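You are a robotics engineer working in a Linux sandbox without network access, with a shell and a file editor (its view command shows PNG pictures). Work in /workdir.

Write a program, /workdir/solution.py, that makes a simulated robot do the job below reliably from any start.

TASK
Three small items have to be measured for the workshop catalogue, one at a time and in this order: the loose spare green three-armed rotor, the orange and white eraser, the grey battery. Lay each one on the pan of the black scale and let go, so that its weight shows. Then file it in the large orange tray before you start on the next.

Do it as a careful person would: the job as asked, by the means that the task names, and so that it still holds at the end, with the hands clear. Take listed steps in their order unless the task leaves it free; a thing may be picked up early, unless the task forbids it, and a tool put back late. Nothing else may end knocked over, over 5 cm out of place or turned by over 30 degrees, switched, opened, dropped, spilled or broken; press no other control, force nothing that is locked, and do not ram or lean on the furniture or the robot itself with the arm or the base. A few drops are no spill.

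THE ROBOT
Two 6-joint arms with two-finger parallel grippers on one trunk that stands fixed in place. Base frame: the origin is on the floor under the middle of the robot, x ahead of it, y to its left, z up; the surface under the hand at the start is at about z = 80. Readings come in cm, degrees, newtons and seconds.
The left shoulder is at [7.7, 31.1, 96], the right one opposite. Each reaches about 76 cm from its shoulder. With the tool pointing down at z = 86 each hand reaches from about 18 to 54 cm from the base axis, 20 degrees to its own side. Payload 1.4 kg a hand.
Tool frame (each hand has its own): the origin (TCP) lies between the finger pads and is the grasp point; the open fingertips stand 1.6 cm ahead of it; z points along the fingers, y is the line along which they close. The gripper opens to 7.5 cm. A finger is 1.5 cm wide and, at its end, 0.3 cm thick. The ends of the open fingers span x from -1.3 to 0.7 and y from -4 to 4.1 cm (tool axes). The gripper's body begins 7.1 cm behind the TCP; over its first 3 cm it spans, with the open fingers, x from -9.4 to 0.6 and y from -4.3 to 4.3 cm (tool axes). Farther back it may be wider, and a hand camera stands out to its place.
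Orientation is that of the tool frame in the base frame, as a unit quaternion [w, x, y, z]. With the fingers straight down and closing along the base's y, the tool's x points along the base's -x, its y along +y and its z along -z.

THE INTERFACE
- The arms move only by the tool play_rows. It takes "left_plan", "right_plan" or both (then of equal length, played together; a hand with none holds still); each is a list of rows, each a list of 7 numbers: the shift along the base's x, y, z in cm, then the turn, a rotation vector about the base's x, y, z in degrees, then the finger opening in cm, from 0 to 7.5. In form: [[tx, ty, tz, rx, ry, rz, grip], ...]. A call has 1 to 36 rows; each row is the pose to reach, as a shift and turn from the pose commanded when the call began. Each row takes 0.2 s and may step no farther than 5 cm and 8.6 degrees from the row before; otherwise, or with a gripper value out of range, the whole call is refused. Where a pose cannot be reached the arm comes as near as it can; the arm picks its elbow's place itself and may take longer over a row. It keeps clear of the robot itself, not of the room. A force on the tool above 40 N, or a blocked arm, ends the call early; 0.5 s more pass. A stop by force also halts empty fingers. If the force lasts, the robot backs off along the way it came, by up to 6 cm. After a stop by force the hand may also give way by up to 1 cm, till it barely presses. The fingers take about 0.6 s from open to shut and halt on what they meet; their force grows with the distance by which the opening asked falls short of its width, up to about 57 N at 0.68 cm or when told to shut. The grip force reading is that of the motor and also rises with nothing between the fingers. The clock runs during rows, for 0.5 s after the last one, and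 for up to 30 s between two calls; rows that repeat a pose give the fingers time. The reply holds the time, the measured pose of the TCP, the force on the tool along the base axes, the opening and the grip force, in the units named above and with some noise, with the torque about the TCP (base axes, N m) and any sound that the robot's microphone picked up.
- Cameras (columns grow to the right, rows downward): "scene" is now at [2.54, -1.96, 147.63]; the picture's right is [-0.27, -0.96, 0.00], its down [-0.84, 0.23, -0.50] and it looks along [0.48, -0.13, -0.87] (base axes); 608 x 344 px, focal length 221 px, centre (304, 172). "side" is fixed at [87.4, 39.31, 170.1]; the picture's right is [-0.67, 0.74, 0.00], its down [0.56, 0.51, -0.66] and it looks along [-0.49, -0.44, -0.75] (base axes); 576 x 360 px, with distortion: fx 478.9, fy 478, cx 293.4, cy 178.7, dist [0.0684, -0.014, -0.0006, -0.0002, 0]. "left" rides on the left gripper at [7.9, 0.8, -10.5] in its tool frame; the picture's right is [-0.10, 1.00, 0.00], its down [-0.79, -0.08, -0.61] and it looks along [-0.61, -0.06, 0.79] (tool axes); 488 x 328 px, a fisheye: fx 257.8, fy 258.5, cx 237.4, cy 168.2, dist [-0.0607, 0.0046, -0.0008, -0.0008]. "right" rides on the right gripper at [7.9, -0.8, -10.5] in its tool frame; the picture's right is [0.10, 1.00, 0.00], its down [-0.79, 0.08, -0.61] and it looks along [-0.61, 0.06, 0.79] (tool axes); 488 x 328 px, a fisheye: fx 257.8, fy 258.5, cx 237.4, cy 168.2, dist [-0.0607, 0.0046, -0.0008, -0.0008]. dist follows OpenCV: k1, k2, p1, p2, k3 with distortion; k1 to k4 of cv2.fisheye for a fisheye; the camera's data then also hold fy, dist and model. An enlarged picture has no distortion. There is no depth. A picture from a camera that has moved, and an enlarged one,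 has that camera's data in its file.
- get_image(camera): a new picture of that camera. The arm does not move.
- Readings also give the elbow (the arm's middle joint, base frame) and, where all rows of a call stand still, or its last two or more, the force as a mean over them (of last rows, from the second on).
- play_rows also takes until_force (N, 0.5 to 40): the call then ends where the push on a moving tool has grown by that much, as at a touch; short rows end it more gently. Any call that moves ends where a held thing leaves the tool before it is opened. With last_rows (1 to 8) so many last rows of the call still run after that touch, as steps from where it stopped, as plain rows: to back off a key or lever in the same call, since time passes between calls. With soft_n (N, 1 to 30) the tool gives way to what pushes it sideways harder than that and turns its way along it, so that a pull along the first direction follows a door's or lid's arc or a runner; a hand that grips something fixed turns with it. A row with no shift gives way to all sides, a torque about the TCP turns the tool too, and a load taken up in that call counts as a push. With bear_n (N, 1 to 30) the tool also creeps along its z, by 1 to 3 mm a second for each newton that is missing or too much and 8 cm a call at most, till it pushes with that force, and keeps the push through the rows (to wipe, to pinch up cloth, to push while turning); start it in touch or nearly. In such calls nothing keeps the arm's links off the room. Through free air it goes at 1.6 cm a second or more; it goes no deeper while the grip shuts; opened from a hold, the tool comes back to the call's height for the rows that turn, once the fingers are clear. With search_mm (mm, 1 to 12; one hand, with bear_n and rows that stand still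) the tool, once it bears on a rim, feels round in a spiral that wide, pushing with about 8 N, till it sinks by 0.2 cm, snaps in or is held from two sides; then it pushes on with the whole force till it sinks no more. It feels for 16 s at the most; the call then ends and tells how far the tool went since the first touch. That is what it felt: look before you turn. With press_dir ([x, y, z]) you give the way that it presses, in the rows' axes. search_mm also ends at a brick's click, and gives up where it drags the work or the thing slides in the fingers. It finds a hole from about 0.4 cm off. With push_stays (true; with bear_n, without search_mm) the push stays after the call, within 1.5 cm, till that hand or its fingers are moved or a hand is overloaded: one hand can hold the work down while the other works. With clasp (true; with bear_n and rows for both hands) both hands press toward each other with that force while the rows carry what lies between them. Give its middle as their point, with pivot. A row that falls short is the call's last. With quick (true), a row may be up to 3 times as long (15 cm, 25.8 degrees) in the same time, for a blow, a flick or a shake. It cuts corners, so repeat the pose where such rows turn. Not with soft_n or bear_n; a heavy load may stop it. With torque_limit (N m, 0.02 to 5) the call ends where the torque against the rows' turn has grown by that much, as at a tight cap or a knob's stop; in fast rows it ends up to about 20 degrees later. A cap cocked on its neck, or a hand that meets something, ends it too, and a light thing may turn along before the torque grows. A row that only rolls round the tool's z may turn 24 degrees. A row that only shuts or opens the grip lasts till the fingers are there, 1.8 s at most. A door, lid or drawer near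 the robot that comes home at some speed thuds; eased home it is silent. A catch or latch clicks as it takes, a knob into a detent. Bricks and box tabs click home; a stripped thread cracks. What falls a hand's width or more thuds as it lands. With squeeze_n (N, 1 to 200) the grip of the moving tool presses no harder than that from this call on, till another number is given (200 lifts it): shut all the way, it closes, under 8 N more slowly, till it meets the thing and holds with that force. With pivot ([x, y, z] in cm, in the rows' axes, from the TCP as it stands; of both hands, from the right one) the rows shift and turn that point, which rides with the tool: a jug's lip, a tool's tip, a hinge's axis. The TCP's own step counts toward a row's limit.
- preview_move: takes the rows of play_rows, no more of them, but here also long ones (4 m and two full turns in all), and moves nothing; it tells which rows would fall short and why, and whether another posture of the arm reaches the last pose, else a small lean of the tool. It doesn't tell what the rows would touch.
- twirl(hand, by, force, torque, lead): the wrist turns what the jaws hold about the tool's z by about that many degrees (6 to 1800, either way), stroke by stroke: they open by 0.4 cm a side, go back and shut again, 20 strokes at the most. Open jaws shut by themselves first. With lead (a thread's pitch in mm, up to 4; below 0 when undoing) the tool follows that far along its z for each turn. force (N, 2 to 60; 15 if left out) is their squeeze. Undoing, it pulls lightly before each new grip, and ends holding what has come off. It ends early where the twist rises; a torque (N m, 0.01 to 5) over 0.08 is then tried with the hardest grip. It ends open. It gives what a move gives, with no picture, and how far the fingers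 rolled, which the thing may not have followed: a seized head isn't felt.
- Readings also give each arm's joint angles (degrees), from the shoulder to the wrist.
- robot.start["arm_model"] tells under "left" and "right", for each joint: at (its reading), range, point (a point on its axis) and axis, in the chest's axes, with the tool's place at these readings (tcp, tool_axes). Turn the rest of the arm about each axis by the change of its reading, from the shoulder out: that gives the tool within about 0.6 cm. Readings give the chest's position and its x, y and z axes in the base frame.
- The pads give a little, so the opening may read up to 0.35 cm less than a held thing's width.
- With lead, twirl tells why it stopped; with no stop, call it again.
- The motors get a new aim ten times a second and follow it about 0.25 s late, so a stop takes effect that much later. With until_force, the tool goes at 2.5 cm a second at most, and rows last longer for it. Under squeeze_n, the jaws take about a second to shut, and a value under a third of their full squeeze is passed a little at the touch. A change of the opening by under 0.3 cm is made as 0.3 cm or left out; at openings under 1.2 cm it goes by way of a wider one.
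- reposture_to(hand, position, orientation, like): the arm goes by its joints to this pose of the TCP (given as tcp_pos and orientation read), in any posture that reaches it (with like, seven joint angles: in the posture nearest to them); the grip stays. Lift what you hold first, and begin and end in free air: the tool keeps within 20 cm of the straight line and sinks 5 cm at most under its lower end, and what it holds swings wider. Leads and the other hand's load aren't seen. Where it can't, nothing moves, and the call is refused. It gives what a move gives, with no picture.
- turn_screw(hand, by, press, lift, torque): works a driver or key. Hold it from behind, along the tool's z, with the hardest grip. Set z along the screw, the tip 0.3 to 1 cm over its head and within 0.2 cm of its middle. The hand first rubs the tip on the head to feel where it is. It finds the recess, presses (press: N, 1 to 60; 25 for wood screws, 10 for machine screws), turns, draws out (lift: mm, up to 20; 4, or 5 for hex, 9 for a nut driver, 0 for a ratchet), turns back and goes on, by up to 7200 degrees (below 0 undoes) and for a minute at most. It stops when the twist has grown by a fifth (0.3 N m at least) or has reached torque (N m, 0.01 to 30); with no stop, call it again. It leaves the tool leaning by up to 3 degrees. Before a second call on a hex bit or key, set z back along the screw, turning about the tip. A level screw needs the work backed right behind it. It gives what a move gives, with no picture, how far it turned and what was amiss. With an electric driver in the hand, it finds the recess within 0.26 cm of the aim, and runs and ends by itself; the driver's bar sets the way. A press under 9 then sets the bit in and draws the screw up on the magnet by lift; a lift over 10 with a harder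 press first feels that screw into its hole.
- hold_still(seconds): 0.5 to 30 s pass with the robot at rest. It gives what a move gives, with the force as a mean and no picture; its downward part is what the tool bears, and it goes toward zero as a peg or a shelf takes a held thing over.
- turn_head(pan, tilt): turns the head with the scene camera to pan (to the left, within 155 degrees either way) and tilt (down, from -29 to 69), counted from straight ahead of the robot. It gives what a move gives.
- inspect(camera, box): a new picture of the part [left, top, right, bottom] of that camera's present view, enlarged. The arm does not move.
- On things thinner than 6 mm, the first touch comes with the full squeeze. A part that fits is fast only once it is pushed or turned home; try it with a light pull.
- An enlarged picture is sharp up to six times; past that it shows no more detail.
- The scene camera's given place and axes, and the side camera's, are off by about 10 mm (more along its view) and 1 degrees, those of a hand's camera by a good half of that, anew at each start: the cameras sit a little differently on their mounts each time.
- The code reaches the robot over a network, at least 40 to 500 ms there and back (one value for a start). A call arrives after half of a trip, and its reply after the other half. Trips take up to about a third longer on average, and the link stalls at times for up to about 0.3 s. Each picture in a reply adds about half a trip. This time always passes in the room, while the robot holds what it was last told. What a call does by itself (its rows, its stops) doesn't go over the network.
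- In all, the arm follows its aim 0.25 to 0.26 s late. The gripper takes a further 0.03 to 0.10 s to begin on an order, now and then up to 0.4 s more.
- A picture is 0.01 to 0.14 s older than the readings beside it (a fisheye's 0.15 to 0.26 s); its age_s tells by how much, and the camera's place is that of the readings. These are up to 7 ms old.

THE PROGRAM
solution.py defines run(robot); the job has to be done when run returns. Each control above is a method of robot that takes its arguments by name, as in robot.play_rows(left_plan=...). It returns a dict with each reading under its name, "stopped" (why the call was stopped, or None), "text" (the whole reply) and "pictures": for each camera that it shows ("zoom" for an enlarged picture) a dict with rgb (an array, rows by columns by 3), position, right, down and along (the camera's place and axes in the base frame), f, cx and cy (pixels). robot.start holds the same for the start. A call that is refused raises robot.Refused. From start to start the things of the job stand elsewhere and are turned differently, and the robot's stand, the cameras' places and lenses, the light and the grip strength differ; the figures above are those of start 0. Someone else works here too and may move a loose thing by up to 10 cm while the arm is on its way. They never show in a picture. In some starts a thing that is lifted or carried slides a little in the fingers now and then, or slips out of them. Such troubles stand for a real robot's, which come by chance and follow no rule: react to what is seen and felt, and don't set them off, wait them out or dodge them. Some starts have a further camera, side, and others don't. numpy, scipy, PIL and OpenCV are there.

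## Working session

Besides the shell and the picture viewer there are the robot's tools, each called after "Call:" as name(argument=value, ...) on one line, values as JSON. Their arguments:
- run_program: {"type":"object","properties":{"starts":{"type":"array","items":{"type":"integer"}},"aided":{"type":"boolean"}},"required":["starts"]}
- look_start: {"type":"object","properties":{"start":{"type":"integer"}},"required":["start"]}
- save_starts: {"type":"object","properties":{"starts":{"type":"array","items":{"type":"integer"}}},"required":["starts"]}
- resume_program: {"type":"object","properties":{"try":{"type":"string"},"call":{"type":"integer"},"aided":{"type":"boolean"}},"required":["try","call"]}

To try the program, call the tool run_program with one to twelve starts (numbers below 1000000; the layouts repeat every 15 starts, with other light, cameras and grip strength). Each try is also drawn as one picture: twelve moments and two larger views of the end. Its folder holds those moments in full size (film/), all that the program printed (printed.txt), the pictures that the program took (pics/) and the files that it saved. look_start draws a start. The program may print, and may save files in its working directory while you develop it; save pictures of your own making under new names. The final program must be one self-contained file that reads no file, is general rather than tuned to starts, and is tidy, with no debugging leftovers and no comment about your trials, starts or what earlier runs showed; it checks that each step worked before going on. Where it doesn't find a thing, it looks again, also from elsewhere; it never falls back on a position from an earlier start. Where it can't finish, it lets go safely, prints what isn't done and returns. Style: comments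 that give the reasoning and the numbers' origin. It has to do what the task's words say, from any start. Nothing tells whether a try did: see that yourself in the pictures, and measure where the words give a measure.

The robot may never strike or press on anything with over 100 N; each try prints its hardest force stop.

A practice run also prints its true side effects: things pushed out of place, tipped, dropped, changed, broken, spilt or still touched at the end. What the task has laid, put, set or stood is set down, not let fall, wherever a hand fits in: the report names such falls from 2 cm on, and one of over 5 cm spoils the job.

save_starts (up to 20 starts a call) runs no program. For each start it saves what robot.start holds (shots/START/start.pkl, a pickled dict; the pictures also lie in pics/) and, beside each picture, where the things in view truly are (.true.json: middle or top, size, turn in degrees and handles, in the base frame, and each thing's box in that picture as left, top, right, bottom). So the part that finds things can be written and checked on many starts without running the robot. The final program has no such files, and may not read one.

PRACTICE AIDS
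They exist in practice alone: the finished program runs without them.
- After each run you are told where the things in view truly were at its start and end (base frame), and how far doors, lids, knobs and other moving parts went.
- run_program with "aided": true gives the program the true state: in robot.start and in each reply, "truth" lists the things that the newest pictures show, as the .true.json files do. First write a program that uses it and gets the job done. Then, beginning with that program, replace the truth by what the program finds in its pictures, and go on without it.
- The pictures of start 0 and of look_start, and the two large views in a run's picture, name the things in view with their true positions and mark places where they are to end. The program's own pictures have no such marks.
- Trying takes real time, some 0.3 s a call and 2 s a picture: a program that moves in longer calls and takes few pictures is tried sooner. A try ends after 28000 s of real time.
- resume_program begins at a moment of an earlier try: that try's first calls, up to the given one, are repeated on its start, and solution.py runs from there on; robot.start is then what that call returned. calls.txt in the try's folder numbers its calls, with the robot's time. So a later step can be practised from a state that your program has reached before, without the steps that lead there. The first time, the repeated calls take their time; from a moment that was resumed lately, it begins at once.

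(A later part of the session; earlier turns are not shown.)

```bash
cd /workdir && ls && cat main.py
```

```text
aided1.py
ana.py
blind_tail.py
build.sh
cl.py
dev_tail.py
dr.py
edge_tail.py
er.pkl
er_data.py
far_tail.py
fault_tail.py
hm.pkl
kin.py
ld.py
main.py
main_v1.py
main_v2.py
mont.py
moved_tail.py
pics
runs
sh.py
shots
solution.py
start0
summ.py
surv.py
t1.py
t10.py
t11.py
t12.py
t13.py
t14.py
t2.py
t3.py
t4.py
t5.py
t6.py
t7.py
t8.py
t9.py
tr1.py
tr2.py
tr3.py
v
ver.py
vis.py
"""Weigh the rotor, the eraser and the battery in turn, and file each in the tray.

The work is a loop of look, decide, carry.  With both hands parked, the head camera
finds the scale, the tray and the items by their outlines; what it shows decides the
next move, so a thing that was pushed or has slipped is simply fetched from where it
now lies.  The hand's own camera guides the last centimetres of each grasp, and
heights are found by touch.

Lengths are in cm and angles in degrees.  A pose is (x, y, yaw) in the base frame.
"""
from collections import Counter, namedtuple
from dataclasses import dataclass

import cv2
import numpy as np
from scipy.spatial.transform import Rotation

BENCH = 80.0    # height of the bench top, as given
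ASTRAY = 13     # someone may move a thing by 10 cm, and a camera may be 3 cm off


class Setback(Exception):
    """A step did not work.  The hands withdraw and the bench is looked over anew."""


# ---------------------------------------------------------------- plane geometry

def unit(angle):
    return np.stack([np.cos(np.radians(angle)), np.sin(np.radians(angle))], -1)


def wrap(angle, period=360):
    return (angle + period / 2) % period - period / 2


def placed(points, poses):
    """Where points (m, 2) of a body are when it has these poses (..., 3)."""
    points, poses = np.asarray(points), np.asarray(poses)[..., None, :]
    ahead = unit(poses[..., 2])
    return poses[..., :2] + points[:, :1] * ahead + points[:, 1:] * ahead[..., ::-1] * [-1, 1]


def compose(poses, part):
    """The poses of a part that has the pose `part` on a body with these poses."""
    poses = np.asarray(poses)
    return np.concatenate([placed([part[:2]], poses)[..., 0, :], poses[..., 2:] + part[2]], -1)


def local(points, pose):
    """Points (..., 2) in the frame of a body with this pose."""
    return (points - pose[:2]) @ unit(pose[2] + np.array([0, 90])).T


def relative(pose, frame):
    return np.r_[local(pose[:2], frame), wrap(pose[2] - frame[2])]


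class Box(namedtuple('Box', 'length width x y yaw', defaults=(0, 0, 0))):
    """A rectangle on a body."""

    def corners(self):
        """Counterclockwise and closed, beginning with the side at -y."""
        signs = np.array([[-1, -1], [1, -1], [1, 1], [-1, 1], [-1, -1]])
        return placed(signs * self[:2] / 2, self[2:])

    def gap(self, pose, points):
        """How far points lie outside it (inside is negative), the body being at pose."""
        over = np.abs(local(points, compose(pose, self[2:]))) - np.array(self[:2]) / 2
        return np.linalg.norm(np.maximum(over, 0), axis=-1) + np.minimum(over.max(-1), 0)


# ---------------------------------------------------------------- seeing

GREEN, ORANGE, PALE, DARK, LIGHT, INK = range(6)      # the last two are for thin stripes


def enlarge(robot, camera, centre, extent):
    """A new picture of the pixels within extent of centre."""
    size = robot.start['pictures'][camera]['rgb'].shape[1::-1]
    box = np.clip([np.subtract(centre, extent), np.add(centre, extent)], 0, size).astype(int)
    return robot.inspect(camera=camera, box=box.ravel().tolist())['pictures']['zoom']


class View:
    """An enlarged (hence distortion-free) picture, turned into colour cues."""

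    def __init__(self, picture, mount=(0, 0)):
        self.axes = np.array([picture['right'], picture['down'], picture['along']])
        self.position = picture['position'] + np.asarray(mount) @ self.axes[:2]
        self.focal = picture['f']
        self.centre = np.array([picture['cx'], picture['cy']])
        # The cues are ratios or logarithms, so a step across an edge does not depend on
        # the light.  Each is scaled so that a plain edge of its kind is a step of 1.
        # The 10 grey levels that are added keep the grain in black areas from counting.
        rgb = cv2.GaussianBlur(picture['rgb'].astype(np.float32), (0, 0), 0.7) + 10
        red, green, blue = rgb.transpose(2, 0, 1)
        # Brightest to darkest channel, as a logarithm: under 0.25 for white and grey
        # things, about 0.8 for the wood.
        neutral = np.clip((0.6 - np.log(rgb.max(2) / rgb.min(2))) / 0.35, 0, 1)
        # A measure of hue, which a sheen leaves alone: 0.5 for orange, 0.38 for the wood.
        hue = np.clip((red - green) / (np.abs(red - blue) + 30), 0, 1)
        cues = [(green - np.maximum(red, blue)) / 40,
                (1 - neutral) * (hue - 0.38) / 0.07,        # grey counts as the wood does
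                neutral * np.log(blue / 55) / 0.5,          # colours count as the pan does
                -np.log(red) / 0.4,
                np.log(blue) / 0.3,
                -np.log(red) / 0.12]
        self.cues = np.pad(cues, ((0, 0), (1, 1), (1, 1)), constant_values=np.nan)

    def pixels(self, xy, z):
        rays = ((xy - self.position[:2]) @ self.axes[:, :2].T
                + (np.asarray(z) - self.position[2])[..., None] * self.axes[:, 2])
        return self.centre + self.focal * rays[..., :2] / np.maximum(rays[..., 2:], 0.1)

    def sample(self, cue, xy, z):
        """A cue's values at points in the room; NaN outside the picture."""
        last = np.array(self.cues.shape[:0:-1]) - 1
        index = np.clip(self.pixels(xy, z) + 1, 0, last).astype(int)
        return self.cues[cue, index[..., 1], index[..., 0]]


# A line of an outline.  Its cue is higher on its left than on its right.  The side of a
# body that faces the camera ends at the body's foot (low), any other at its top (high).
Line = namedtuple('Line', 'corners cue low high')


@dataclass(eq=False)
class Thing:
    """Something that is found by its outline.  The first line is its clearest mark."""
    name: str
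    lines: list
    solids: list        # boxes that it takes up
    period: float       # the turn after which it looks the same
    grid: float         # search step: at most half the width of its narrowest part
    mark: tuple         # middle of the first line's part, and a radius that lies outside it
    least: float        # lowest score that counts as found

    def __post_init__(self):
        rows = []
        for corners, cue, low, high in self.lines:
            for a, b in zip(np.array(corners[:-1]), np.array(corners[1:])):
                length = np.linalg.norm(b - a)
                normal = (b - a)[::-1] * [1, -1] / length
                # Corners are rounded, so the samples keep away from them.
                rows += [[*(a + share * (b - a)), *normal, cue, low, high]
                         for share in np.linspace(0.15, 0.85, max(5, int(length / 2)))]
        rows = np.array(rows)
        self.points, self.normals = rows[:, :2], rows[:, 2:4]
        self.cue, self.low, self.high = rows[:, 4].astype(int), rows[:, 5], rows[:, 6]
        self.footprint = np.vstack([self.points] + [box.corners() for box in self.solids])

    def gap(self, pose, points):
        return np.min([box.gap(pose, points) for box in self.solids], 0)

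    def close(self, poses, other, distance, angle):
        return ((np.linalg.norm(poses[..., :2] - other[:2], axis=-1) < distance)
                & (np.abs(wrap(poses[..., 2] - other[2], self.period)) < angle))

    def score(self, view, poses, floors, reach):
        """From 0 to 1, how much of the outline shows for each of these poses."""
        inward = np.where(self.cue >= LIGHT, 0, -1)[:, None]    # a stripe is sampled on its line
        inner, outer, beyond = (placed(self.points + k * reach * self.normals, poses)
                                for k in (inward, 1, 2))
        facing = ((outer - inner) * (view.position[:2] - inner)).sum(-1) > 0
        z = floors[:, None] + np.where(facing, self.low, self.high)
        around = np.maximum(view.sample(self.cue, outer, z), view.sample(self.cue, beyond, z))
        steps = np.clip(np.nan_to_num(view.sample(self.cue, inner, z) - around), 0, 1)
        return np.sqrt(steps.mean(1) * steps[:, self.cue == self.cue[0]].mean(1))

    def refine(self, view, pose, floor, slack):
        """Narrow a rough pose down by averaging the best of ever closer trial poses.

        With slack the thing may also slide along the line of sight, which makes up for
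        a camera that is higher or lower than it is read."""
        def scores(trials, reach):
            share = trials[:, 3:] / (view.position[2] - floor)
            xy = trials[:, :2] + share * (view.position[:2] - trials[:, :2])
            return self.score(view, np.c_[xy, trials[:, 2]], floor + trials[:, 3], reach)

        random = np.random.default_rng(0)
        best = np.r_[pose, 0]
        for spread in (1, 0.8, 0.6, 0.45, 0.35, 0.25):
            trials = best + spread * random.normal(size=(300, 4)) * [self.grid, self.grid, 7, slack]
            # Edges are blurred over about 0.2 cm, so samples go no nearer to them than that.
            order = np.argsort(-scores(trials, max(self.grid * spread, 0.22)))
            best = trials[order[:25]].mean(0)
        return scores(best[None], 0.8 * self.grid)[0], best[:3]

    def find(self, view, centre, radius, floor, expected=None, decoy=None, slack=0):
        """The best score and pose near centre.  floor(points) gives the ground's height."""
        def prior(poses):
            # Things do not stray far, seldom turn, and mostly stay where they are.
            bonus = np.zeros(poses.shape[:-1])
            if expected is not None:
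                for distance, angle in ((ASTRAY, 360), (ASTRAY, 25), (3, 25)):
                    bonus += 0.06 * self.close(poses, expected, distance, angle)
            if decoy is not None:
                bonus -= self.close(poses, decoy, 1.5, 25)
            return bonus

        # Only places that stand out from their surroundings are worth turning it on.
        steps = np.arange(-radius, radius, self.grid)
        seeds = np.stack(np.meshgrid(steps, steps), -1).reshape(-1, 2) + centre[:2]
        z = floor(seeds) + self.high[0]
        middle = view.sample(self.cue[0], seeds, z)
        ring = seeds[:, None] + self.mark[2] * unit(np.arange(0, 360, 45))
        contrast = middle[:, None] - view.sample(self.cue[0], ring, z[:, None])
        seeds = seeds[(contrast > 0.5).sum(1) >= 3 if self.mark[2] else np.isfinite(middle)]
        if not len(seeds):
            return 0.0, None
        turned = [compose(np.c_[seeds, np.full(len(seeds), yaw)], [-self.mark[0], -self.mark[1], 0])
                  for yaw in range(0, self.period, 10)]
        scores = [self.score(view, poses, floor(poses[:, :2]), self.grid) for poses in turned]
        poses, results = np.concatenate(turned), []
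        scores = np.concatenate(scores) + prior(poses)
        # The grid is too coarse to rank close rivals, so the six best places are refined.
        for _ in range(6):
            rough = poses[scores.argmax()]
            scores[self.close(poses, rough, 2 * self.grid + 1, 360)] = -1
            score, pose = self.refine(view, rough, floor(rough[:2]), slack)
            results.append((score + prior(pose), pose))
        return max(results, key=lambda result: result[0])


# A pose of the hand on an item, the width between the fingers, and the cost of choosing it.
Hold = namedtuple('Hold', 'x y yaw width cost')


@dataclass(eq=False)
class Item(Thing):
    holds: list


@dataclass(eq=False)
class Place(Thing):
    area: Box           # where things are laid
    floor: float        # its height over the bench
    pull: float         # cost per cm that a thing is laid from the area's middle


def straight_holds(length, width, offsets):
    """Across a straight item, best in its middle.  If it lies along a wall, by its ends,
    and a little to the free side since a finger is 1.5 cm wide."""
    return ([Hold(x, 0, yaw, width, 0.9 * abs(x)) for x in offsets for yaw in (0, 180)]
            + [Hold(0, y, yaw, length, 3) for y in (-0.4, 0.4) for yaw in (90, 270)])


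# The sizes are those of the things themselves.  Each `least` lies between the scores of
# the thing and of what is most like it on the bench.
ROTOR_ARMS = [Box(2.95, 0.7, *(2.275 * unit(yaw)), yaw) for yaw in (0, 120, 240)]
ROTOR = Item(
    'rotor', [Line(arm.corners()[:4], GREEN, 0, 0.9) for arm in ROTOR_ARMS], ROTOR_ARMS,
    period=120, grid=0.35, mark=(0, 0, 2), least=0.75,
    # Half way out on an arm, where the open fingers clear the other two.
    holds=[Hold(*(2 * unit(yaw)), yaw + turn, 0.7, 0)
           for yaw in (0, 120, 240) for turn in (0, 180)])

RUBBER = Box(2.2, 2.2, 2).corners()     # the eraser's bare white end
SLEEVE = Box(3.7, 2.2, -0.95).corners()
ERASER = Item(
    'eraser', [Line(RUBBER[:4], PALE, 0, 1.2), Line(RUBBER[3:], PALE, 1.2, 1.2),
               Line(SLEEVE[:2], ORANGE, 0, 1.2), Line(SLEEVE[2:4], ORANGE, 0, 1.2),
               # In the tray, orange on orange, only the white rim behind the sleeve and
               # the lettering on it tell which way it points.
               Line([(-3, -1.1), (-3, 1.1)], LIGHT, 1.2, 1.2),
               Line([(-2.4, 0), (0.5, 0), (-2.4, 0)], INK, 1.2, 1.2)],
    [Box(6.2, 2.2)], period=360, grid=0.45, mark=(2, 0, 2.2), least=0.8,
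    holds=straight_holds(6.2, 2.2, (0, -0.9, 0.9, -1.8, 1.8)))

BATTERY = Item(
    'battery', [Line(Box(4.3, 1).corners(), PALE, 0.4, 0.8)], [Box(4.4, 1)],
    period=180, grid=0.4, mark=(0, 0, 1.3), least=0.88,
    holds=straight_holds(4.4, 1, (0, -0.9, 0.9)))

ITEMS = (ROTOR, ERASER, BATTERY)

# The scale's x runs from its display to its maker's name.
READOUT = Box(2.7, 6, -8.5)
BUTTON = Box(2, 2, -8.6, -5.5)
LOGO = (8.8, 0, 90)     # white on black, and as large as the battery
SCALE = Place(
    'scale', [Line(Box(22, 17).corners(), DARK, 0, 1.8), Line(READOUT.corners(), PALE, 1.8, 1.8)],
    [Box(22, 17)], period=360, grid=1.0, mark=(0, 0, 16), least=0.65,
    area=Box(14, 14.6, 1.8), floor=1.8, pull=0.4)
DISPLAY = Thing(
    'display', [Line(Box(*READOUT[:2]).corners(), PALE, 0, 0)], [],
    period=180, grid=0.3, mark=(0, 2.3, 2), least=0.7)

# A sheen can wash the colour out of the tray's floor, so it is sought by its walls alone.
# Things are filed away from its middle, which leaves room for the next.
TRAY = Place(
    'tray', [Line(Box(20, 14).corners(), ORANGE, 0, 1.6)], [Box(20, 14)],
    period=180, grid=1.0, mark=(0, 0, 0), least=0.7,
    area=Box(19.4, 13.4), floor=0.2, pull=-0.25)


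def floor_under(points, poses):
    """The height of the bench, pan or tray floor under these points."""
    heights = np.full(np.shape(points)[:-1], BENCH)
    for place in (TRAY, SCALE):
        if place in poses:
            heights = np.where(place.gap(poses[place], points) < 0, BENCH + place.floor, heights)
< truncated lines 352-705 >
... near where the thing was last seen or left.
            if score >= thing.least or known is not None and thing.close(pose, known, ASTRAY, 360):
                seen[thing] = pose
        return seen

    def survey(self):
        """Find the scale, the tray and the item whose turn it is, and the others if they show."""
        needed = [SCALE, TRAY] + [item for item in ITEMS if item not in self.filed][:1]
        self.poses = found = {}
        for views, doubt in self.viewpoints():
            seen = self.search(views, doubt)
            # Each camera is off by a few centimetres; what two of them see tells by how much.
            shifts = [found[thing][:2] - seen[thing][:2] for thing in seen if thing in found]
            for thing in seen:
                found.setdefault(thing, seen[thing] + [*np.median(shifts or [(0, 0)], 0), 0])
            missing = [thing.name for thing in needed if thing not in found]
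            if not missing:
                self.known.update(found)
                return
        raise Setback('cannot find the ' + ' or the '.join(missing))

    def lies_in(self, item, place):
        points = placed(item.footprint, self.poses[item])
        return place.area.gap(self.poses[place], points).max() < 0.4    # the doubt in the poses

    def read_scale(self, item):
        """Note the item as weighed if the display shows a weight."""
        scale = self.poses[SCALE]
        view = self.zoom('scene', compose(scale, READOUT[2:]), BENCH + SCALE.floor, 15)
        if not shows_weight(view, scale):
            self.unread[item] += 1
            if self.unread[item] < 3:
                return
            # Laying it a fourth time would not help against glare on the display.
            print(f'Not checked: the {item.name} lies free on the pan, but no weight can be read.')
        self.weighed.add(item)

    def next_move(self):
        """The first item that is not yet weighed and filed, and where it has to go."""
        for item in ITEMS:
            if item not in self.poses:
                if item in self.filed:      # the tray's near wall can hide it
                    continue
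                self.survey()
            if item not in self.weighed and self.lies_in(item, SCALE):
                self.read_scale(item)
            if item not in self.weighed:
                return item, SCALE
            if not self.lies_in(item, TRAY):
                self.filed.discard(item)
                return item, TRAY
            self.filed.add(item)
        return None

    def offset(self, arm, pose):
        """From the head camera's pose of a thing to the arm's: up to 4 cm, mostly the
        camera's error.  The nearest grasp tells it, one by the same arm for choice."""
        if not self.offsets:
            return np.zeros(3)
        return min(reversed(self.offsets), key=lambda entry: np.linalg.norm(entry[1] - pose[:2])
                   + 30 * (entry[0] is not arm))[2]

    # Planning

    def room(self, item, points, floor):
        """The distance from sets of points (..., m, 2) to what stands up from that floor.
        Beyond a wall it is negative: a finger there would take the tray along."""
        gaps = [other.gap(self.known[other], points) for other in ITEMS
                if other is not item and other in self.known]
        if floor == BENCH:
            gaps += [place.gap(self.poses[place], points) for place in (SCALE, TRAY)]
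        elif floor == BENCH + TRAY.floor:
            gaps.append(-TRAY.area.gap(self.poses[TRAY], points))
        else:   # The tare button must not be touched, so it gets a berth of its own.
            gaps.append(BUTTON.gap(self.poses[SCALE], points) - 0.8)
        return np.min(gaps, 0).min(-1)

    def spots(self, item, hold, place):
        """Poses for the item in a place, and what each costs."""
        middle = compose(self.poses[place], place.area[2:])
        grid = np.mgrid[-8:9, -5:6].reshape(2, -1).T
        poses = np.concatenate([np.c_[placed(grid, middle), np.full(len(grid), yaw)]
                                for yaw in range(0, 360, 15)])
        points = placed(np.vstack([item.footprint, finger_marks(hold, 0.8)]), poses)
        inside = -place.area.gap(self.poses[place], points).max(-1)
        poses, points, inside = poses[inside > 0.5], points[inside > 0.5], inside[inside > 0.5]
        # A thing lands within some 2 cm of its aim, so that much is kept from the edge.
        costs = (3 * np.maximum(2.3 - inside, 0)
                 + 3 * np.maximum(1.5 - self.room(item, points, BENCH + place.floor), 0)
                 + place.pull * np.linalg.norm(poses[:, :2] - middle[:2], axis=1))
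        if place is SCALE and item is not ROTOR:
            # Pointing away from the robot it suits either hand, and cannot roll off the bench.
            costs += 2 * np.abs(unit(poses[:, 2])[:, 1])
        return poses, costs - costs.min()

    def best_spot(self, arm, lean, hold, place, spots, bound=np.inf):
        """The cheapest of the spots that this arm reaches, if it costs less than bound."""
        poses, costs = spots
        aims = compose(poses, hold) + self.offset(arm, self.poses[place])
        costs = costs + arm.strain(aims)
        spot = None
        for i in np.argsort(costs)[:150]:
            if costs[i] >= bound:
                break
            cost = costs[i] + arm.stretch(aims[i], [CARRY], lean)
            if cost < bound:
                bound, spot = cost, poses[i]
        return bound, spot

    def plan(self, item, place):
        """Choose the arm, the hold and the spot.  One lean serves at both ends, so that
        the item is laid as flat as it lay."""
        pose = self.poses[item]
        floor = float(floor_under(pose[:2], self.poses))
        best = Plan(np.inf, *[None] * 5)
        for hold in item.holds:
            hold_cost = hold.cost + 0.4 * self.misses[item, hold] ** 2      # one miss may be chance
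            # The fingers come down within some 0.8 cm of their aim.
            cramp, margin = min(
                (1.5 * (MARGINS[0] - margin) + 8 * max(0.8 - self.room(
                    item, placed(finger_marks(hold, margin), pose), floor), 0), margin)
                for margin in np.minimum(MARGINS, (WIDEST - hold.width) / 2))
            if hold_cost + cramp >= best.cost:
                continue
            spots = self.spots(item, hold, place)
            for arm in self.arms:
                aim = compose(pose, hold) + self.offset(arm, pose)
                for lean in LEANS:
                    cost = hold_cost + cramp + (lean - LEANS[0]) / 10 + arm.strain(aim)
                    if cost < best.cost:
                        cost += arm.stretch(aim, [floor, floor + LOOK], lean)
                    if cost < best.cost:
                        rest, spot = self.best_spot(arm, lean, hold, place, spots, best.cost - cost)
                        if spot is not None:
                            best = Plan(cost + rest, arm, lean, hold, margin, spot)
        return best if best.arm else None

    # Handling

    def sight(self, arm, item, expected, floor, limit):
        """The item's pose as the hand's camera sees it, if within limit of the expected."""
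        radius = limit + item.mark[0] + 1
        score, pose = item.find(arm.view(), expected, radius, flat(floor), expected, slack=0.5)
        # The fingers hide up to half of the rotor, and shade the other two.
        if score < item.least - 0.08:
            raise Setback(f'the {item.name} is gone from under the hand')
        if not item.close(pose, expected, limit, 25):
            self.known[item] = pose - self.offset(arm, pose)
            raise Setback(f'the {item.name} is not where it was expected')
        return np.r_[pose[:2], expected[2] + wrap(pose[2] - expected[2], item.period)]

    def pick(self, item, plan):
        arm, lean, hold = plan.arm, plan.lean, plan.hold
        listed = self.poses[item]
        floor = float(floor_under(listed[:2], self.poses))
        # An item more than 3 cm off was moved, which voids the plan, unless the head camera
        # has now seen it twice at the same place: then the error is that camera's.
        steady = item in self.tried and item.close(listed, self.tried[item], 0.7, 10)
        self.tried[item] = listed
        pose = listed + self.offset(arm, listed)
        arm.opening = hold.width + 2 * plan.margin
        arm.go(compose(pose, hold), floor + LOOK + 1.5, lean)
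        arm.go(compose(pose, hold), floor + LOOK, lean)
        pose = self.sight(arm, item, pose, floor + arm.sag, 6 if steady else 3)
        for _ in range(5):
            arm.go(compose(pose, hold), floor + CLOSE_LOOK + 1.5, lean, step=2)
            arm.descend(compose(pose, hold), floor + CLOSE_LOOK)
            pose = self.sight(arm, item, pose, floor + arm.sag, 2)
            aim = compose(pose, hold)
            if np.any(np.abs(relative(aim, arm.pose())) > [1.2, 0.9, 8]):
                continue
            arm.descend(aim, floor + FEEL)
            arm.land(aim, floor)
            # The fingertips now stand on the ground, so their height is the ground's.
            ground = arm.tip()[2]
            pose = self.sight(arm, item, pose, ground, 2.5)
            ahead, aside, _ = np.abs(relative(compose(pose, hold), arm.pose()))
            if aside < plan.margin - 0.15:      # no finger stands on the item
                arm.sag = float(np.clip(ground - floor, -0.3, 1.3))
                if ahead < 0.8:
                    break
            arm.rise(floor + CLOSE_LOOK + 1.5)
        else:
            raise Setback(f'the fingers did not get round the {item.name}')
        self.offsets.append((arm, listed[:2], np.r_[pose[:2] - listed[:2], 0]))
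        arm.origin = arm.pose(), lean
        arm.grip(0)
        # The pads give, so a width reads a little short.  More than is due means that
        # something else is in the grip too, and the tray's wall adds only 0.25 cm.
        if not arm.holding() or arm.width() > hold.width + 0.1:
            arm.grip(hold.width + 2 * plan.margin)
            raise Setback(f'the {item.name} was not gripped')

    def has_moved(self, place):
        """Look for the place past the arm that hovers over it, and note it if it has moved."""
        old = self.poses[place]
        score, new = place.find(self.zoom('scene', old, BENCH, 34), old, 18, flat(BENCH), old)
        # The arm hides up to half of the outline, so a lower score has to do.
        if score < place.least - 0.1 or place.close(new, old, 1.2, 8):
            return False
        new[2] = old[2] + wrap(new[2] - old[2], place.period)
        for thing, pose in self.poses.items():
            if thing is place or place.gap(old, pose[:2]) < 0:     # what lies in it went along
                self.known[thing] = self.poses[thing] = compose(new, relative(pose, old))
        return True

    def lay(self, item, plan, place):
        arm, lean, hold, spot = plan.arm, plan.lean, plan.hold, plan.spot
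        for _ in range(4):
            aim = compose(spot, hold) + self.offset(arm, spot)
            arm.convey(aim, lean)
            if not arm.holding():
                raise Setback(f'the {item.name} slipped out')
            if not self.has_moved(place):
                if np.linalg.norm(arm.pose()[:2] - aim[:2]) > 1.5:
                    break
                self.known[item] = spot
                arm.descend(aim, BENCH + place.floor + FEEL)
                return arm.set_down(aim, BENCH + place.floor)
            spot = self.best_spot(arm, lean, hold, place, self.spots(item, hold, place))[1]
            if spot is None:
                break
        raise Setback(f'the {item.name} could not be brought to the {place.name}')

    def carry(self, item, place):
        plan = self.plan(item, place)
        if plan is None and place is TRAY and not self.lies_in(item, SCALE):
            # No one arm reaches both ends; the pan, which both reach, serves as a stage.
            place, plan = SCALE, self.plan(item, SCALE)
        if plan is None:
            raise Setback(f'no arm can take the {item.name} to the {place.name}')
        # A hold counts as failed until it has worked, so that others get their turn.
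        self.misses[item, plan.hold] += 1
        self.pick(item, plan)
        try:
            self.lay(item, plan, place)
        except Setback:
            hand = plan.arm.pose() - self.offset(plan.arm, plan.arm.pose())
            self.known[item] = compose(hand, relative(np.zeros(3), np.array(plan.hold)))
            raise
        self.misses[item, plan.hold] -= 1

    def withdraw(self):
        """Put down whatever a hand still holds, and park both."""
        for arm in self.arms:
            if arm.holding():
                # Back where it came from, or, if that has failed once, where the hand is.
                origin, arm.origin = arm.origin, None
                if origin:
                    arm.convey(*origin)
                arm.set_down(arm.pose(), BENCH)
            arm.park()

    def prepare(self):
        self.withdraw()
        # Straight ahead and 60 degrees down, the head has all of the bench in view.
        self.robot.turn_head(pan=0, tilt=60)
        self.cameras['scene'] = self.robot.get_image(camera='scene')['pictures']['scene']
        if 'side' in self.robot.start['pictures']:
            self.cameras['side'] = self.robot.start['pictures']['side']
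        for arm in self.arms:
            # The fingertips need a light ground behind them; try further in over the bench.
            for y in (45, 35, 25):
                arm.go(np.array([28, y * arm.outward, 0]), BENCH + 14, LEANS[0])
                if arm.calibrate():
                    break

    def work(self):
        # Six moves and a last look do the job; the other rounds are for setbacks.
        for _ in range(24):
            try:
                if not self.cameras:
                    self.prepare()
                self.withdraw()
                self.survey()
                move = self.next_move()
                if move is None:
                    return
                self.carry(*move)
            except (Setback, self.robot.Refused) as setback:
                print(f'Looking again: {setback}.')

    def finish(self):
        for _ in range(3):
            try:
                self.withdraw()
                break
            except (Setback, self.robot.Refused) as setback:
                print(f'While withdrawing: {setback}.')
        for item in ITEMS:
            if item not in self.weighed:
                print(f'Not done: the {item.name} is neither weighed nor filed.')
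            elif item not in self.filed:
                print(f'Not done: the {item.name} is weighed, but not seen in the tray.')
        if len(self.filed) == len(ITEMS):
            print('All three items are weighed and filed.')


def run(robot):
    job = Job(robot)
    try:
        job.work()
    finally:
        job.finish()
```

```bash
cd /workdir && cat far_tail.py dev_tail.py && ls runs | tail -20
```

```text
# ======== development: the head camera places everything 3 cm too near each shoulder
_off=Job.offset
def _off2(s,arm,pose):
    o=_off(s,arm,pose)
    if any(e[0] is arm and np.linalg.norm(e[1]-pose[:2])<12 for e in s.offsets): return o
    return o-np.r_[2.5*unit(arm.bearing(pose)),0]
Job.offset=_off2

# ======== development logging (not part of the final program)
import pickle as _pk, time as _t, builtins as _b
_LOG=[]; _DATA=[]; _TRACE=[]; _J={}
def _l(*a): _LOG.append('%6.1f '%_J.get('t',0)+' '.join(str(np.round(x,2).tolist()) if isinstance(x,(np.ndarray,float,np.floating)) else str(x) for x in a))
def print(*a): _l('PRINT',*a); _b.print(*a)
_NAMES=dict(rotor='spare printed rotor without magnets',eraser='eraser',battery='grey battery',scale='bench scale pan',tray='orange block tray')
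def _truth(name):
    for t in _J.get('truth') or []:
        if t['name']==_NAMES[name]: return np.r_[t.get('centre') or t['top'],t['yaw'],t.get('tilt',0)]
class _Robot:
    def __init__(s,r): s._r=r; s.start=r.start; s.Refused=r.Refused; _J['truth']=r.start.get('truth')
    def __getattr__(s,n):
        f=getattr(s._r,n)
        def g(**k):
            r=f(**k); _J['n']=_J.get('n',0)+1
            if 'time' in r: _J['t']=r['time']
            if r.get('truth'): _J['truth']=r['truth']
            if n=='inspect': _J['pic']=r['pictures']['zoom']; _J['cam']=k['camera']; _DATA.append(dict(cam=k['camera'],pic=_J['pic'],truth=r.get('truth'),fits=[],t=_J.get('t'),n=_J['n']))
            if n=='play_rows': _TRACE.append((k,{a:b for a,b in r.items() if a not in('pictures',)}))
            return r
        return g
def _wrap(cls,name,after):
    f=getattr(cls,name)
    def g(*a,**k):
        t0=_t.process_time(); r=f(*a,**k); after(r,_t.process_time()-t0,*a,**k); return r
    setattr(cls,name,g)
def _vi(r,dt,s,pic,mount=(0,0)): s._d=_DATA[-1]; s._d['mount']=np.array(mount)
_wrap(View,'__init__',_vi)
def _fi(r,dt,s,view,centre,radius,floor,expected=None,decoy=None,slack=0):
    view._d['fits'].append(dict(name=s.name,score=float(r[0]),pose=r[1],floor=None if r[1] is None else float(floor(r[1][:2])),expected=expected,radius=radius))
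    if radius<25: _l('   find',s.name,view._d['cam'],'#%d'%[id(d) for d in _DATA].index(id(view._d)),float(r[0]),r[1],'d',None if r[1] is None else np.r_[r[1][:2]-expected[:2],wrap(r[1][2]-expected[2],s.period)])
_wrap(Thing,'find',_fi)
def _se(r,dt,s,views,doubt=0):
    sc={}
    for v,_ in views:
        for f in v._d['fits']: sc[f['name']]=max(sc.get(f['name'],0),round(f['score'],2))
    _l('search %.1fs call %d'%(dt,_J['n']),sc)
    for t,p in r.items():
        if t in ITEMS: _l('      ',t.name,p,'vs known',None if t not in s.known else np.r_[p[:2]-s.known[t][:2],wrap(p[2]-s.known[t][2],t.period)],'true',_truth(t.name))
_wrap(Job,'search',_se)
_wrap(Job,'plan',lambda r,dt,s,i,p:_l('PLAN %.1fs'%dt,i.name,p.name,*([] if r is None else ['cost',float(r.cost),r.arm.side,'lean',r.lean,'hold',np.array(r.hold,float),'margin',r.margin,'spot',r.spot,'local',relative(r.spot,s.poses[p])])))
_wrap(Arm,'calibrate',lambda r,dt,s:_l('calibrate',s.side,r,s.mount,'#%d'%(len(_DATA)-1)))
_wrap(Arm,'land',lambda r,dt,s,aim,floor:_l('   landed',relative(aim,s.pose()),'z',s.tip()[2]-floor,'elbow',s.reading[s.side+'_joint angles'][3]))
_wrap(Arm,'grip',lambda r,dt,s,o:_l('   grip',float(o),'->',s.width(),'z',s.tip()[2]))
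_wrap(Job,'pick',lambda r,dt,s,i,p:_l('   picked offset',s.offsets[-1][2],'sag',p.arm.sag,'tip',p.arm.tip(),'true',_truth(i.name)))
_sw=shows_weight
def shows_weight(v,sc):
    r=_sw(v,sc); _l('   weight shows',r); return r
_run=run
def run(robot):
    try: _run(_Robot(robot))
    finally:
        open('log.txt','w').write('\n'.join(_LOG)+'\n'); _pk.dump(_DATA,open('data.pkl','wb')); _pk.dump(_TRACE,open('trace.pkl','wb'))
013_start201
013_start217
014_start233
014_start249
014_start265
014_start281
014_start297
014_start313
014_start329
014_start4142
014_start51237
014_start9086
015_start1000
015_start1003
015_start1006
015_start1009
016_start1000
016_start1003
016_start1009
016_start1013
```

```bash
cd /workdir && sed -n 268,630p main.py
```

```text
    holds=straight_holds(6.2, 2.2, (0, -0.9, 0.9, -1.8, 1.8)))

BATTERY = Item(
    'battery', [Line(Box(4.3, 1).corners(), PALE, 0.4, 0.8)], [Box(4.4, 1)],
    period=180, grid=0.4, mark=(0, 0, 1.3), least=0.88,
    holds=straight_holds(4.4, 1, (0, -0.9, 0.9)))

ITEMS = (ROTOR, ERASER, BATTERY)

# The scale's x runs from its display to its maker's name.
READOUT = Box(2.7, 6, -8.5)
BUTTON = Box(2, 2, -8.6, -5.5)
LOGO = (8.8, 0, 90)     # white on black, and as large as the battery
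SCALE = Place(
    'scale', [Line(Box(22, 17).corners(), DARK, 0, 1.8), Line(READOUT.corners(), PALE, 1.8, 1.8)],
    [Box(22, 17)], period=360, grid=1.0, mark=(0, 0, 16), least=0.65,
    area=Box(14, 14.6, 1.8), floor=1.8, pull=0.4)
DISPLAY = Thing(
    'display', [Line(Box(*READOUT[:2]).corners(), PALE, 0, 0)], [],
    period=180, grid=0.3, mark=(0, 2.3, 2), least=0.7)

# A sheen can wash the colour out of the tray's floor, so it is sought by its walls alone.
# Things are filed away from its middle, which leaves room for the next.
TRAY = Place(
    'tray', [Line(Box(20, 14).corners(), ORANGE, 0, 1.6)], [Box(20, 14)],
    period=180, grid=1.0, mark=(0, 0, 0), least=0.7,
    area=Box(19.4, 13.4), floor=0.2, pull=-0.25)


def floor_under(points, poses):
    """The height of the bench, pan or tray floor under these points."""
    heights = np.full(np.shape(points)[:-1], BENCH)
    for place in (TRAY, SCALE):
        if place in poses:
            heights = np.where(place.gap(poses[place], points) < 0, BENCH + place.floor, heights)
    return heights


def flat(height):
    return lambda points: np.full(np.shape(points)[:-1], height)


def shows_weight(view, scale):
    """Whether the display shows a number other than 0, the only one to begin with a 0."""
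    height = BENCH + SCALE.floor
    expected = compose(scale, READOUT[2:])
    score, pose = DISPLAY.find(view, expected, 4, flat(height), expected)
    if score < DISPLAY.least:
        return False
    pose[2] = expected[2] + wrap(pose[2] - expected[2], 180)
    # An upright copy of the display without its frame, at 20 pixels a centimetre.
    right, down = np.meshgrid(np.arange(-2.6, 2.6, 0.05), np.arange(-1.1, 1.1, 0.05))
    points = placed(-np.c_[down.ravel(), right.ravel()], pose)
    dark = np.nan_to_num(view.sample(DARK, points, height)).reshape(down.shape)
    ink = (dark > (np.median(dark) + np.percentile(dark, 97)) / 2).astype(np.uint8)
    contours = cv2.findContours(ink, cv2.RETR_LIST, cv2.CHAIN_APPROX_SIMPLE)[0]
    # Digits are 1.4 cm tall, and only a 0 has a hole of over half that height.
    boxes = sorted(box for box in map(cv2.boundingRect, contours) if box[3] > 16)
    if not boxes:
        return False
    left, _, width, _ = boxes[0]
    return not any(box[0] + box[2] < left + width for box in boxes[1:])


# ---------------------------------------------------------------- the arms

TIP = np.array([-0.1, 0, 1.6])      # between the fingertips, in the tool frame
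APEX = np.array([0.3, 0, 1.6])      # their corner that is uppermost in the hand's picture
LEANS = (15, 22, 29, 35)            # fingers tilted forward: more reach, but a lower camera
WIDEST = 7.5                        # the gripper's opening, as given
SQUEEZE = 25                        # N: ample for things of some 20 g, and mild on the eraser
CARRY = BENCH + 4.0                 # 2 cm clear of the scale and the tray's rim, and no higher


def attitude(yaw, lean):
    """Fingers down and leaning toward yaw, closing level and across that direction."""
    return Rotation.from_euler('yz', [180 - lean, yaw], degrees=True).as_matrix()


class Arm:
    """One arm.  Its joints are soft, so every move starts from where it is read to be."""

    def __init__(self, robot, side):
        self.robot, self.side = robot, side
        self.reading = start = robot.start
        self.outward = 1 if side == 'left' else -1
        self.opening = self.width()
        self.parked = False
        self.origin = None              # where the thing in the hand was picked up
        self.mount = np.zeros(2)        # the camera's error, to the right and down in its picture
        self.sag = 0.4                  # by how much the fingertips are lower than they are read
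        model = start['arm_model'][side]
        joints = [i for i, (low, high) in enumerate(model['range']) if high > low]
        chest, chest_axes = np.array(start['chest position']), np.array(start['chest axes'])
        self.rest = np.array(model['at'])[joints]
        # Some degrees short of each stop, and 35 short of a straight elbow: there the force,
        # which is reckoned from the motors, reads far too high and stops every move.
        spare = [[5, 5, 35, 4, 5, 8], [-5, -5, -5, -4, -5, -8]]
        self.limits = np.array(model['range'])[joints].T + spare
        self.points = chest + np.array(model['point'])[joints] @ chest_axes
        self.axes = np.array(model['axis'])[joints] @ chest_axes
        self.axes /= np.linalg.norm(self.axes, axis=1)[:, None]
        self.rest_tcp = chest + np.array(model['tcp']) @ chest_axes
        self.rest_tool = (np.array(model['tool_axes']) @ chest_axes).T
        self.shoulder = self.points[0, :2]

    # What it can reach

    def bearing(self, points):
        away = points[..., :2] - self.shoulder
        return np.degrees(np.arctan2(away[..., 1], away[..., 0]))

    def forward(self, angles):
        """The TCP, the tool's axes, and a point and the axis of each joint."""
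        turn, shift, points, axes = np.eye(3), np.zeros(3), [], []
        joints = Rotation.from_rotvec(self.axes * (angles - self.rest)[:, None], degrees=True)
        for joint, point, axis in zip(joints.as_matrix(), self.points, self.axes):
            points.append(turn @ point + shift)
            axes.append(turn @ axis)
            shift = shift + turn @ (point - joint @ point)
            turn = turn @ joint
        return turn @ self.rest_tcp + shift, turn @ self.rest_tool, np.array(points), np.array(axes)

    def elbow(self, aim, height, lean):
        """The elbow's bend with the fingertips there (damped least squares), or None."""
        tool = attitude(aim[2], lean)
        tcp = np.r_[aim[:2], height] - tool @ TIP
        angles = self.rest.copy()
        angles[0] += (self.bearing(aim) - self.bearing(self.points[3])) * self.axes[0, 2]
        angles[5] = 0
        for _ in range(14):
            at, turned, points, axes = self.forward(angles)
            # An error in attitude counts as on a lever of 20 cm, about the hand's length.
            error = np.r_[tcp - at, 20 * Rotation.from_matrix(tool @ turned.T).as_rotvec()]
            if np.linalg.norm(error) < 0.15:
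                return angles[2]
            slope = np.vstack([np.cross(axes, at - points).T, 20 * axes.T])
            step = np.degrees(np.linalg.solve(slope.T @ slope + 0.5 * np.eye(6), slope.T @ error))
            angles = np.clip(angles + step * min(1, 40 / np.abs(step).max()), *self.limits)
        return None

    def drawn_in(self, aim, height, lean):
        """The aim, moved toward the shoulder by as much as it lies out of reach."""
        nearer = (aim - np.r_[back * unit(self.bearing(aim)), 0] for back in np.arange(0, 6, 0.3))
        return next((pose for pose in nearer if self.elbow(pose, height, lean) is not None), aim)

    def strain(self, aims):
        """A quick cost for poses of the hand: far out or with a twisted wrist is worse."""
        twist = np.abs(wrap(aims[..., 2] - self.bearing(aims)))
        distance = np.linalg.norm(aims[..., :2] - self.shoulder, axis=-1)
        cost = twist / 90 + np.maximum(distance - 45, 0) / 10
        return np.where((twist > 108) | (distance > 66), np.inf, cost)

    def stretch(self, aim, heights, lean):
        """The cost of an elbow bent less than 50 degrees, which holds a height badly."""
        bends = [self.elbow(aim, height, lean) for height in heights]
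        return np.inf if None in bends else max(50 - min(bends), 0) / 10

    # What it reads and sees

    def tool(self):
        w, x, y, z = self.reading[self.side + '_orientation']
        tcp = np.array(self.reading[self.side + '_tcp_pos'])
        return tcp, Rotation.from_quat([x, y, z, w]).as_matrix()

    def tip(self):
        tcp, tool = self.tool()
        return tcp + tool @ TIP

    def pose(self):
        """The fingertips' place and yaw; the yaw is counted on from the arm's bearing."""
        tip, tool = self.tip(), self.tool()[1]
        yaw = np.degrees(np.arctan2(-tool[0, 1], tool[1, 1]))
        return np.r_[tip[:2], self.bearing(tip) + wrap(yaw - self.bearing(tip))]

    def lean(self):
        fingers = self.tool()[1][:, 2]
        return np.degrees(np.arctan2(fingers[:2] @ unit(self.pose()[2]), -fingers[2]))

    def width(self):
        return self.reading[self.side + '_gripper_width']

    def holding(self):
        return self.opening == 0 and self.width() > 0.3     # half the thinnest item

    def view(self, half=0.46):
        """The part of the fisheye's picture round the fingertips; half is in radians."""
        lens = self.robot.start['pictures'][self.side]
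        # The fingertips lie 0.07 above the optical axis, and the ground under them higher still.
        centre = [lens['cx'], lens['cy'] - 0.155 * lens['f']]
        return View(enlarge(self.robot, self.side, centre, half * lens['f']), self.mount)

    def calibrate(self):
        """Find the shut fingertips, a dark wedge, in the picture: the camera sits up to
        half a centimetre off its given place.  Returns whether they were found."""
        self.grip(0)
        view = self.view()
        tcp, tool = self.tool()
        apex = tcp + tool @ APEX
        column, row = nominal = view.pixels(apex[:2], apex[2])
        scale = view.focal / ((apex - view.position) @ view.axes[2])     # pixels a centimetre
        dark = view.cues[DARK, 1:-1, 1:-1]
        inside = int(row + 3.5 * scale), int(column)
        ground = np.median(dark[int(row - 2 * scale):int(row)])
        regions = cv2.connectedComponents((dark > (dark[inside] + ground) / 2).astype(np.uint8))[1]
        rows, columns = np.nonzero(regions == regions[inside])
        end = columns[rows < rows.min() + 0.3 * scale]
        error = (nominal - [end.mean(), rows.min()]) / scale
        if dark[inside] - ground < 1 or np.ptp(end) > scale or np.abs(error).max() > 1.3:
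            return False
        self.mount = self.mount + error
        return True

    # How it moves

    def play(self, rows, **options):
        plan = [[*map(float, row), float(np.clip(self.opening, 0, WIDEST))] for row in rows]
        self.reading = self.robot.play_rows(**{self.side + '_plan': plan}, **options)
        if self.reading['stopped']:
            raise Setback(f'the {self.side} arm stopped: {self.reading["stopped"]}')

    def grip(self, opening):
        self.opening = opening
        # The row is repeated since fingers that rub on the ground are slow to get there.
        self.play([np.zeros(6)] * 3, squeeze_n=SQUEEZE)

    def go(self, aim, height, lean, step=3.5, rows=24):
        """Take the fingertips there in a straight line, in calls of at most so many rows.
        The height is made good in every call, so short calls keep a carried thing level."""
        self.parked = False
        aim = self.drawn_in(aim, height, lean)
        goal = np.r_[aim[:2], self.bearing(aim) + wrap(aim[2] - self.bearing(aim)), lean, height]
        for _ in range(30):
            tcp, tool = self.tool()
            now = np.r_[self.pose(), self.lean(), self.tip()[2]]
            way = goal - now
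            length = np.linalg.norm(way[[0, 1, 4]])
            # 6 degrees of yaw with 3 of lean stay under the 8.6 allowed for a row.
            needed = 2 + int(max(length / step, abs(way[2]) / 6, abs(way[3]) / 3))
            count, plan = min(needed, rows), []
            for i in range(1, count + 1):
                x, y, yaw, tilt, z = now + way * i / [needed, needed, needed, needed, count]
                turned = attitude(yaw, tilt)
                plan.append([*([x, y, z] - turned @ TIP - tcp),
                             *Rotation.from_matrix(turned @ tool.T).as_rotvec(degrees=True)])
            self.play(plan)
            if needed <= rows:
                return
        raise Setback(f'the {self.side} hand did not get there')

    def shift(self, way):
        count = max(2, 1 + int(np.linalg.norm(way)))
        self.play([[*(np.array(way) * (i + 1) / count), 0, 0, 0] for i in range(count)])

    def head_for(self, aim, height):
        """One shift toward there, without turning."""
        self.shift(np.r_[self.drawn_in(aim, height, self.lean())[:2], height] - self.tip())

    def rise(self, height):
        """Straight up.  Friction swallows 1 to 2.5 cm of a command, hence the repeats."""
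        for _ in range(4):
            if self.tip()[2] < height - 0.3:
                self.head_for(self.pose(), height)

    def descend(self, aim, height):
        """Down through free air, steering for the aim."""
        for _ in range(6):
            if self.tip()[2] > height + 0.25:
                self.head_for(aim, max(height, self.tip()[2] - 1.5))

    def land(self, aim, floor):
        """Down in steps of 0.4 cm until the hand stays behind, then ease off.

        The force reading is too full of friction to tell a touch, but the height does.
        The arm gives about 4 N a centimetre: a lag of 0.6 cm means a touch where one is
        due, while higher up it must exceed the 2 cm that friction alone can cause."""
        lag = 0
        for _ in range(20):
            tip = self.tip()
            # Only sideways steering: steering outward would disturb the height.
            across = unit(self.bearing(tip) + 90)
            steer = 0 if lag else np.clip((aim[:2] - tip[:2]) @ across, -0.3, 0.3)
            self.shift([*(steer * across), -0.4])
            sunk = tip[2] - self.tip()[2]
            lag = 0 if sunk > 0.25 else lag + 0.4 - sunk
            if lag > (0.6 if self.tip()[2] < floor + 0.9 else 2.0):
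                return self.shift([0, 0, 0.5 + 0.6 * lag])
            if self.tip()[2] < floor - 1.5:
                break
        raise Setback(f'the {self.side} hand felt no ground')

    def set_down(self, aim, floor):
        self.land(aim, floor)
        # Fingers that open on the ground would drag the light tray along, so they are
        # first coaxed a millimetre or two off it.
        ground = self.tip()[2]
        for _ in range(6):
            if self.tip()[2] < ground + 0.1:
                self.shift([0, 0, 0.3])
        self.grip(self.width() + 1.6)

    def convey(self, aim, lean):
        """Carry a thing there level.  The second move makes good what the first fell short."""
        self.rise(CARRY + self.sag)
        for _ in range(2):
            self.go(aim, CARRY + self.sag, lean, step=2, rows=5)

    def park(self):
        """Out to the side and 16 cm up, which leaves the head camera a free view."""
        if not self.parked:
            self.rise(BENCH + 7)
            aim = np.array([26, 52 * self.outward, 20 * self.outward])
            self.go(aim, BENCH + 16, LEANS[0], step=4)
            self.parked = True


# ---------------------------------------------------------------- the job

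# Heights of the fingertips over the ground.  They may hang 1.3 cm lower than they are read.
LOOK, CLOSE_LOOK = 7.0, 3.2     # for the hand camera's looks; the second just clears an item
FEEL = 2.2                      # from here on the hand feels its way down
MARGINS = (1.4, 1.0, 0.7)       # room between an open finger and the item, as space allows

Plan = namedtuple('Plan', 'cost arm lean hold margin spot')


def finger_marks(hold, margin):
    """Points, in the item's frame, on the ground that the fingers need."""
    out = hold.width / 2 + np.linspace(0.3, margin + 0.5, 4)
    return placed([(x, side * y) for x in (-0.6, 0.6) for side in (-1, 1) for y in out], hold)


class Job:
    def __init__(self, robot):
        self.robot = robot
        self.arms = [Arm(robot, 'left'), Arm(robot, 'right')]
        self.cameras = {}       # the last whole picture of each camera that stands still
        self.poses = {}         # what the last survey found, as the head camera places it
        self.known = {}         # where each thing was last seen or left
        self.tried = {}         # where each item lay when a hand last went for it
        self.misses = Counter()     # failed tries, by item and hold
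        self.unread = Counter()     # how often each item lay on the pan with no weight to be read
        self.offsets = []       # (arm, place, where that arm finds what the head sees there)
        self.weighed, self.filed = set(), set()

    # Looking

    def zoom(self, camera, point, height, half):
        """A view of `half` cm to either side of a point."""
        lens = self.cameras[camera]
        axes = np.array([lens['right'], lens['down'], lens['along']])
        ray = axes @ (np.r_[point[:2], height] - lens['position'])
        centre = [lens['cx'], lens['cy']] + lens['f'] * ray[:2] / ray[2]
        rows, columns = lens['rgb'].shape[:2]
        extent = lens['f'] * half / ray[2] * np.array([1, rows / columns])
        return View(enlarge(self.robot, camera, centre, extent))

    def viewpoints(self):
        """Sets of views of the bench, each view with its middle; later sets only on demand.
        With each set comes the doubt: by how much a score must exceed the thing's least."""
        def tiles(camera):
            middles = [np.array([40, y]) for y in (27, -5, -36)]    # overlapping by a tray's length
            return [(self.zoom(camera, middle, BENCH, 37), middle) for middle in middles]
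```

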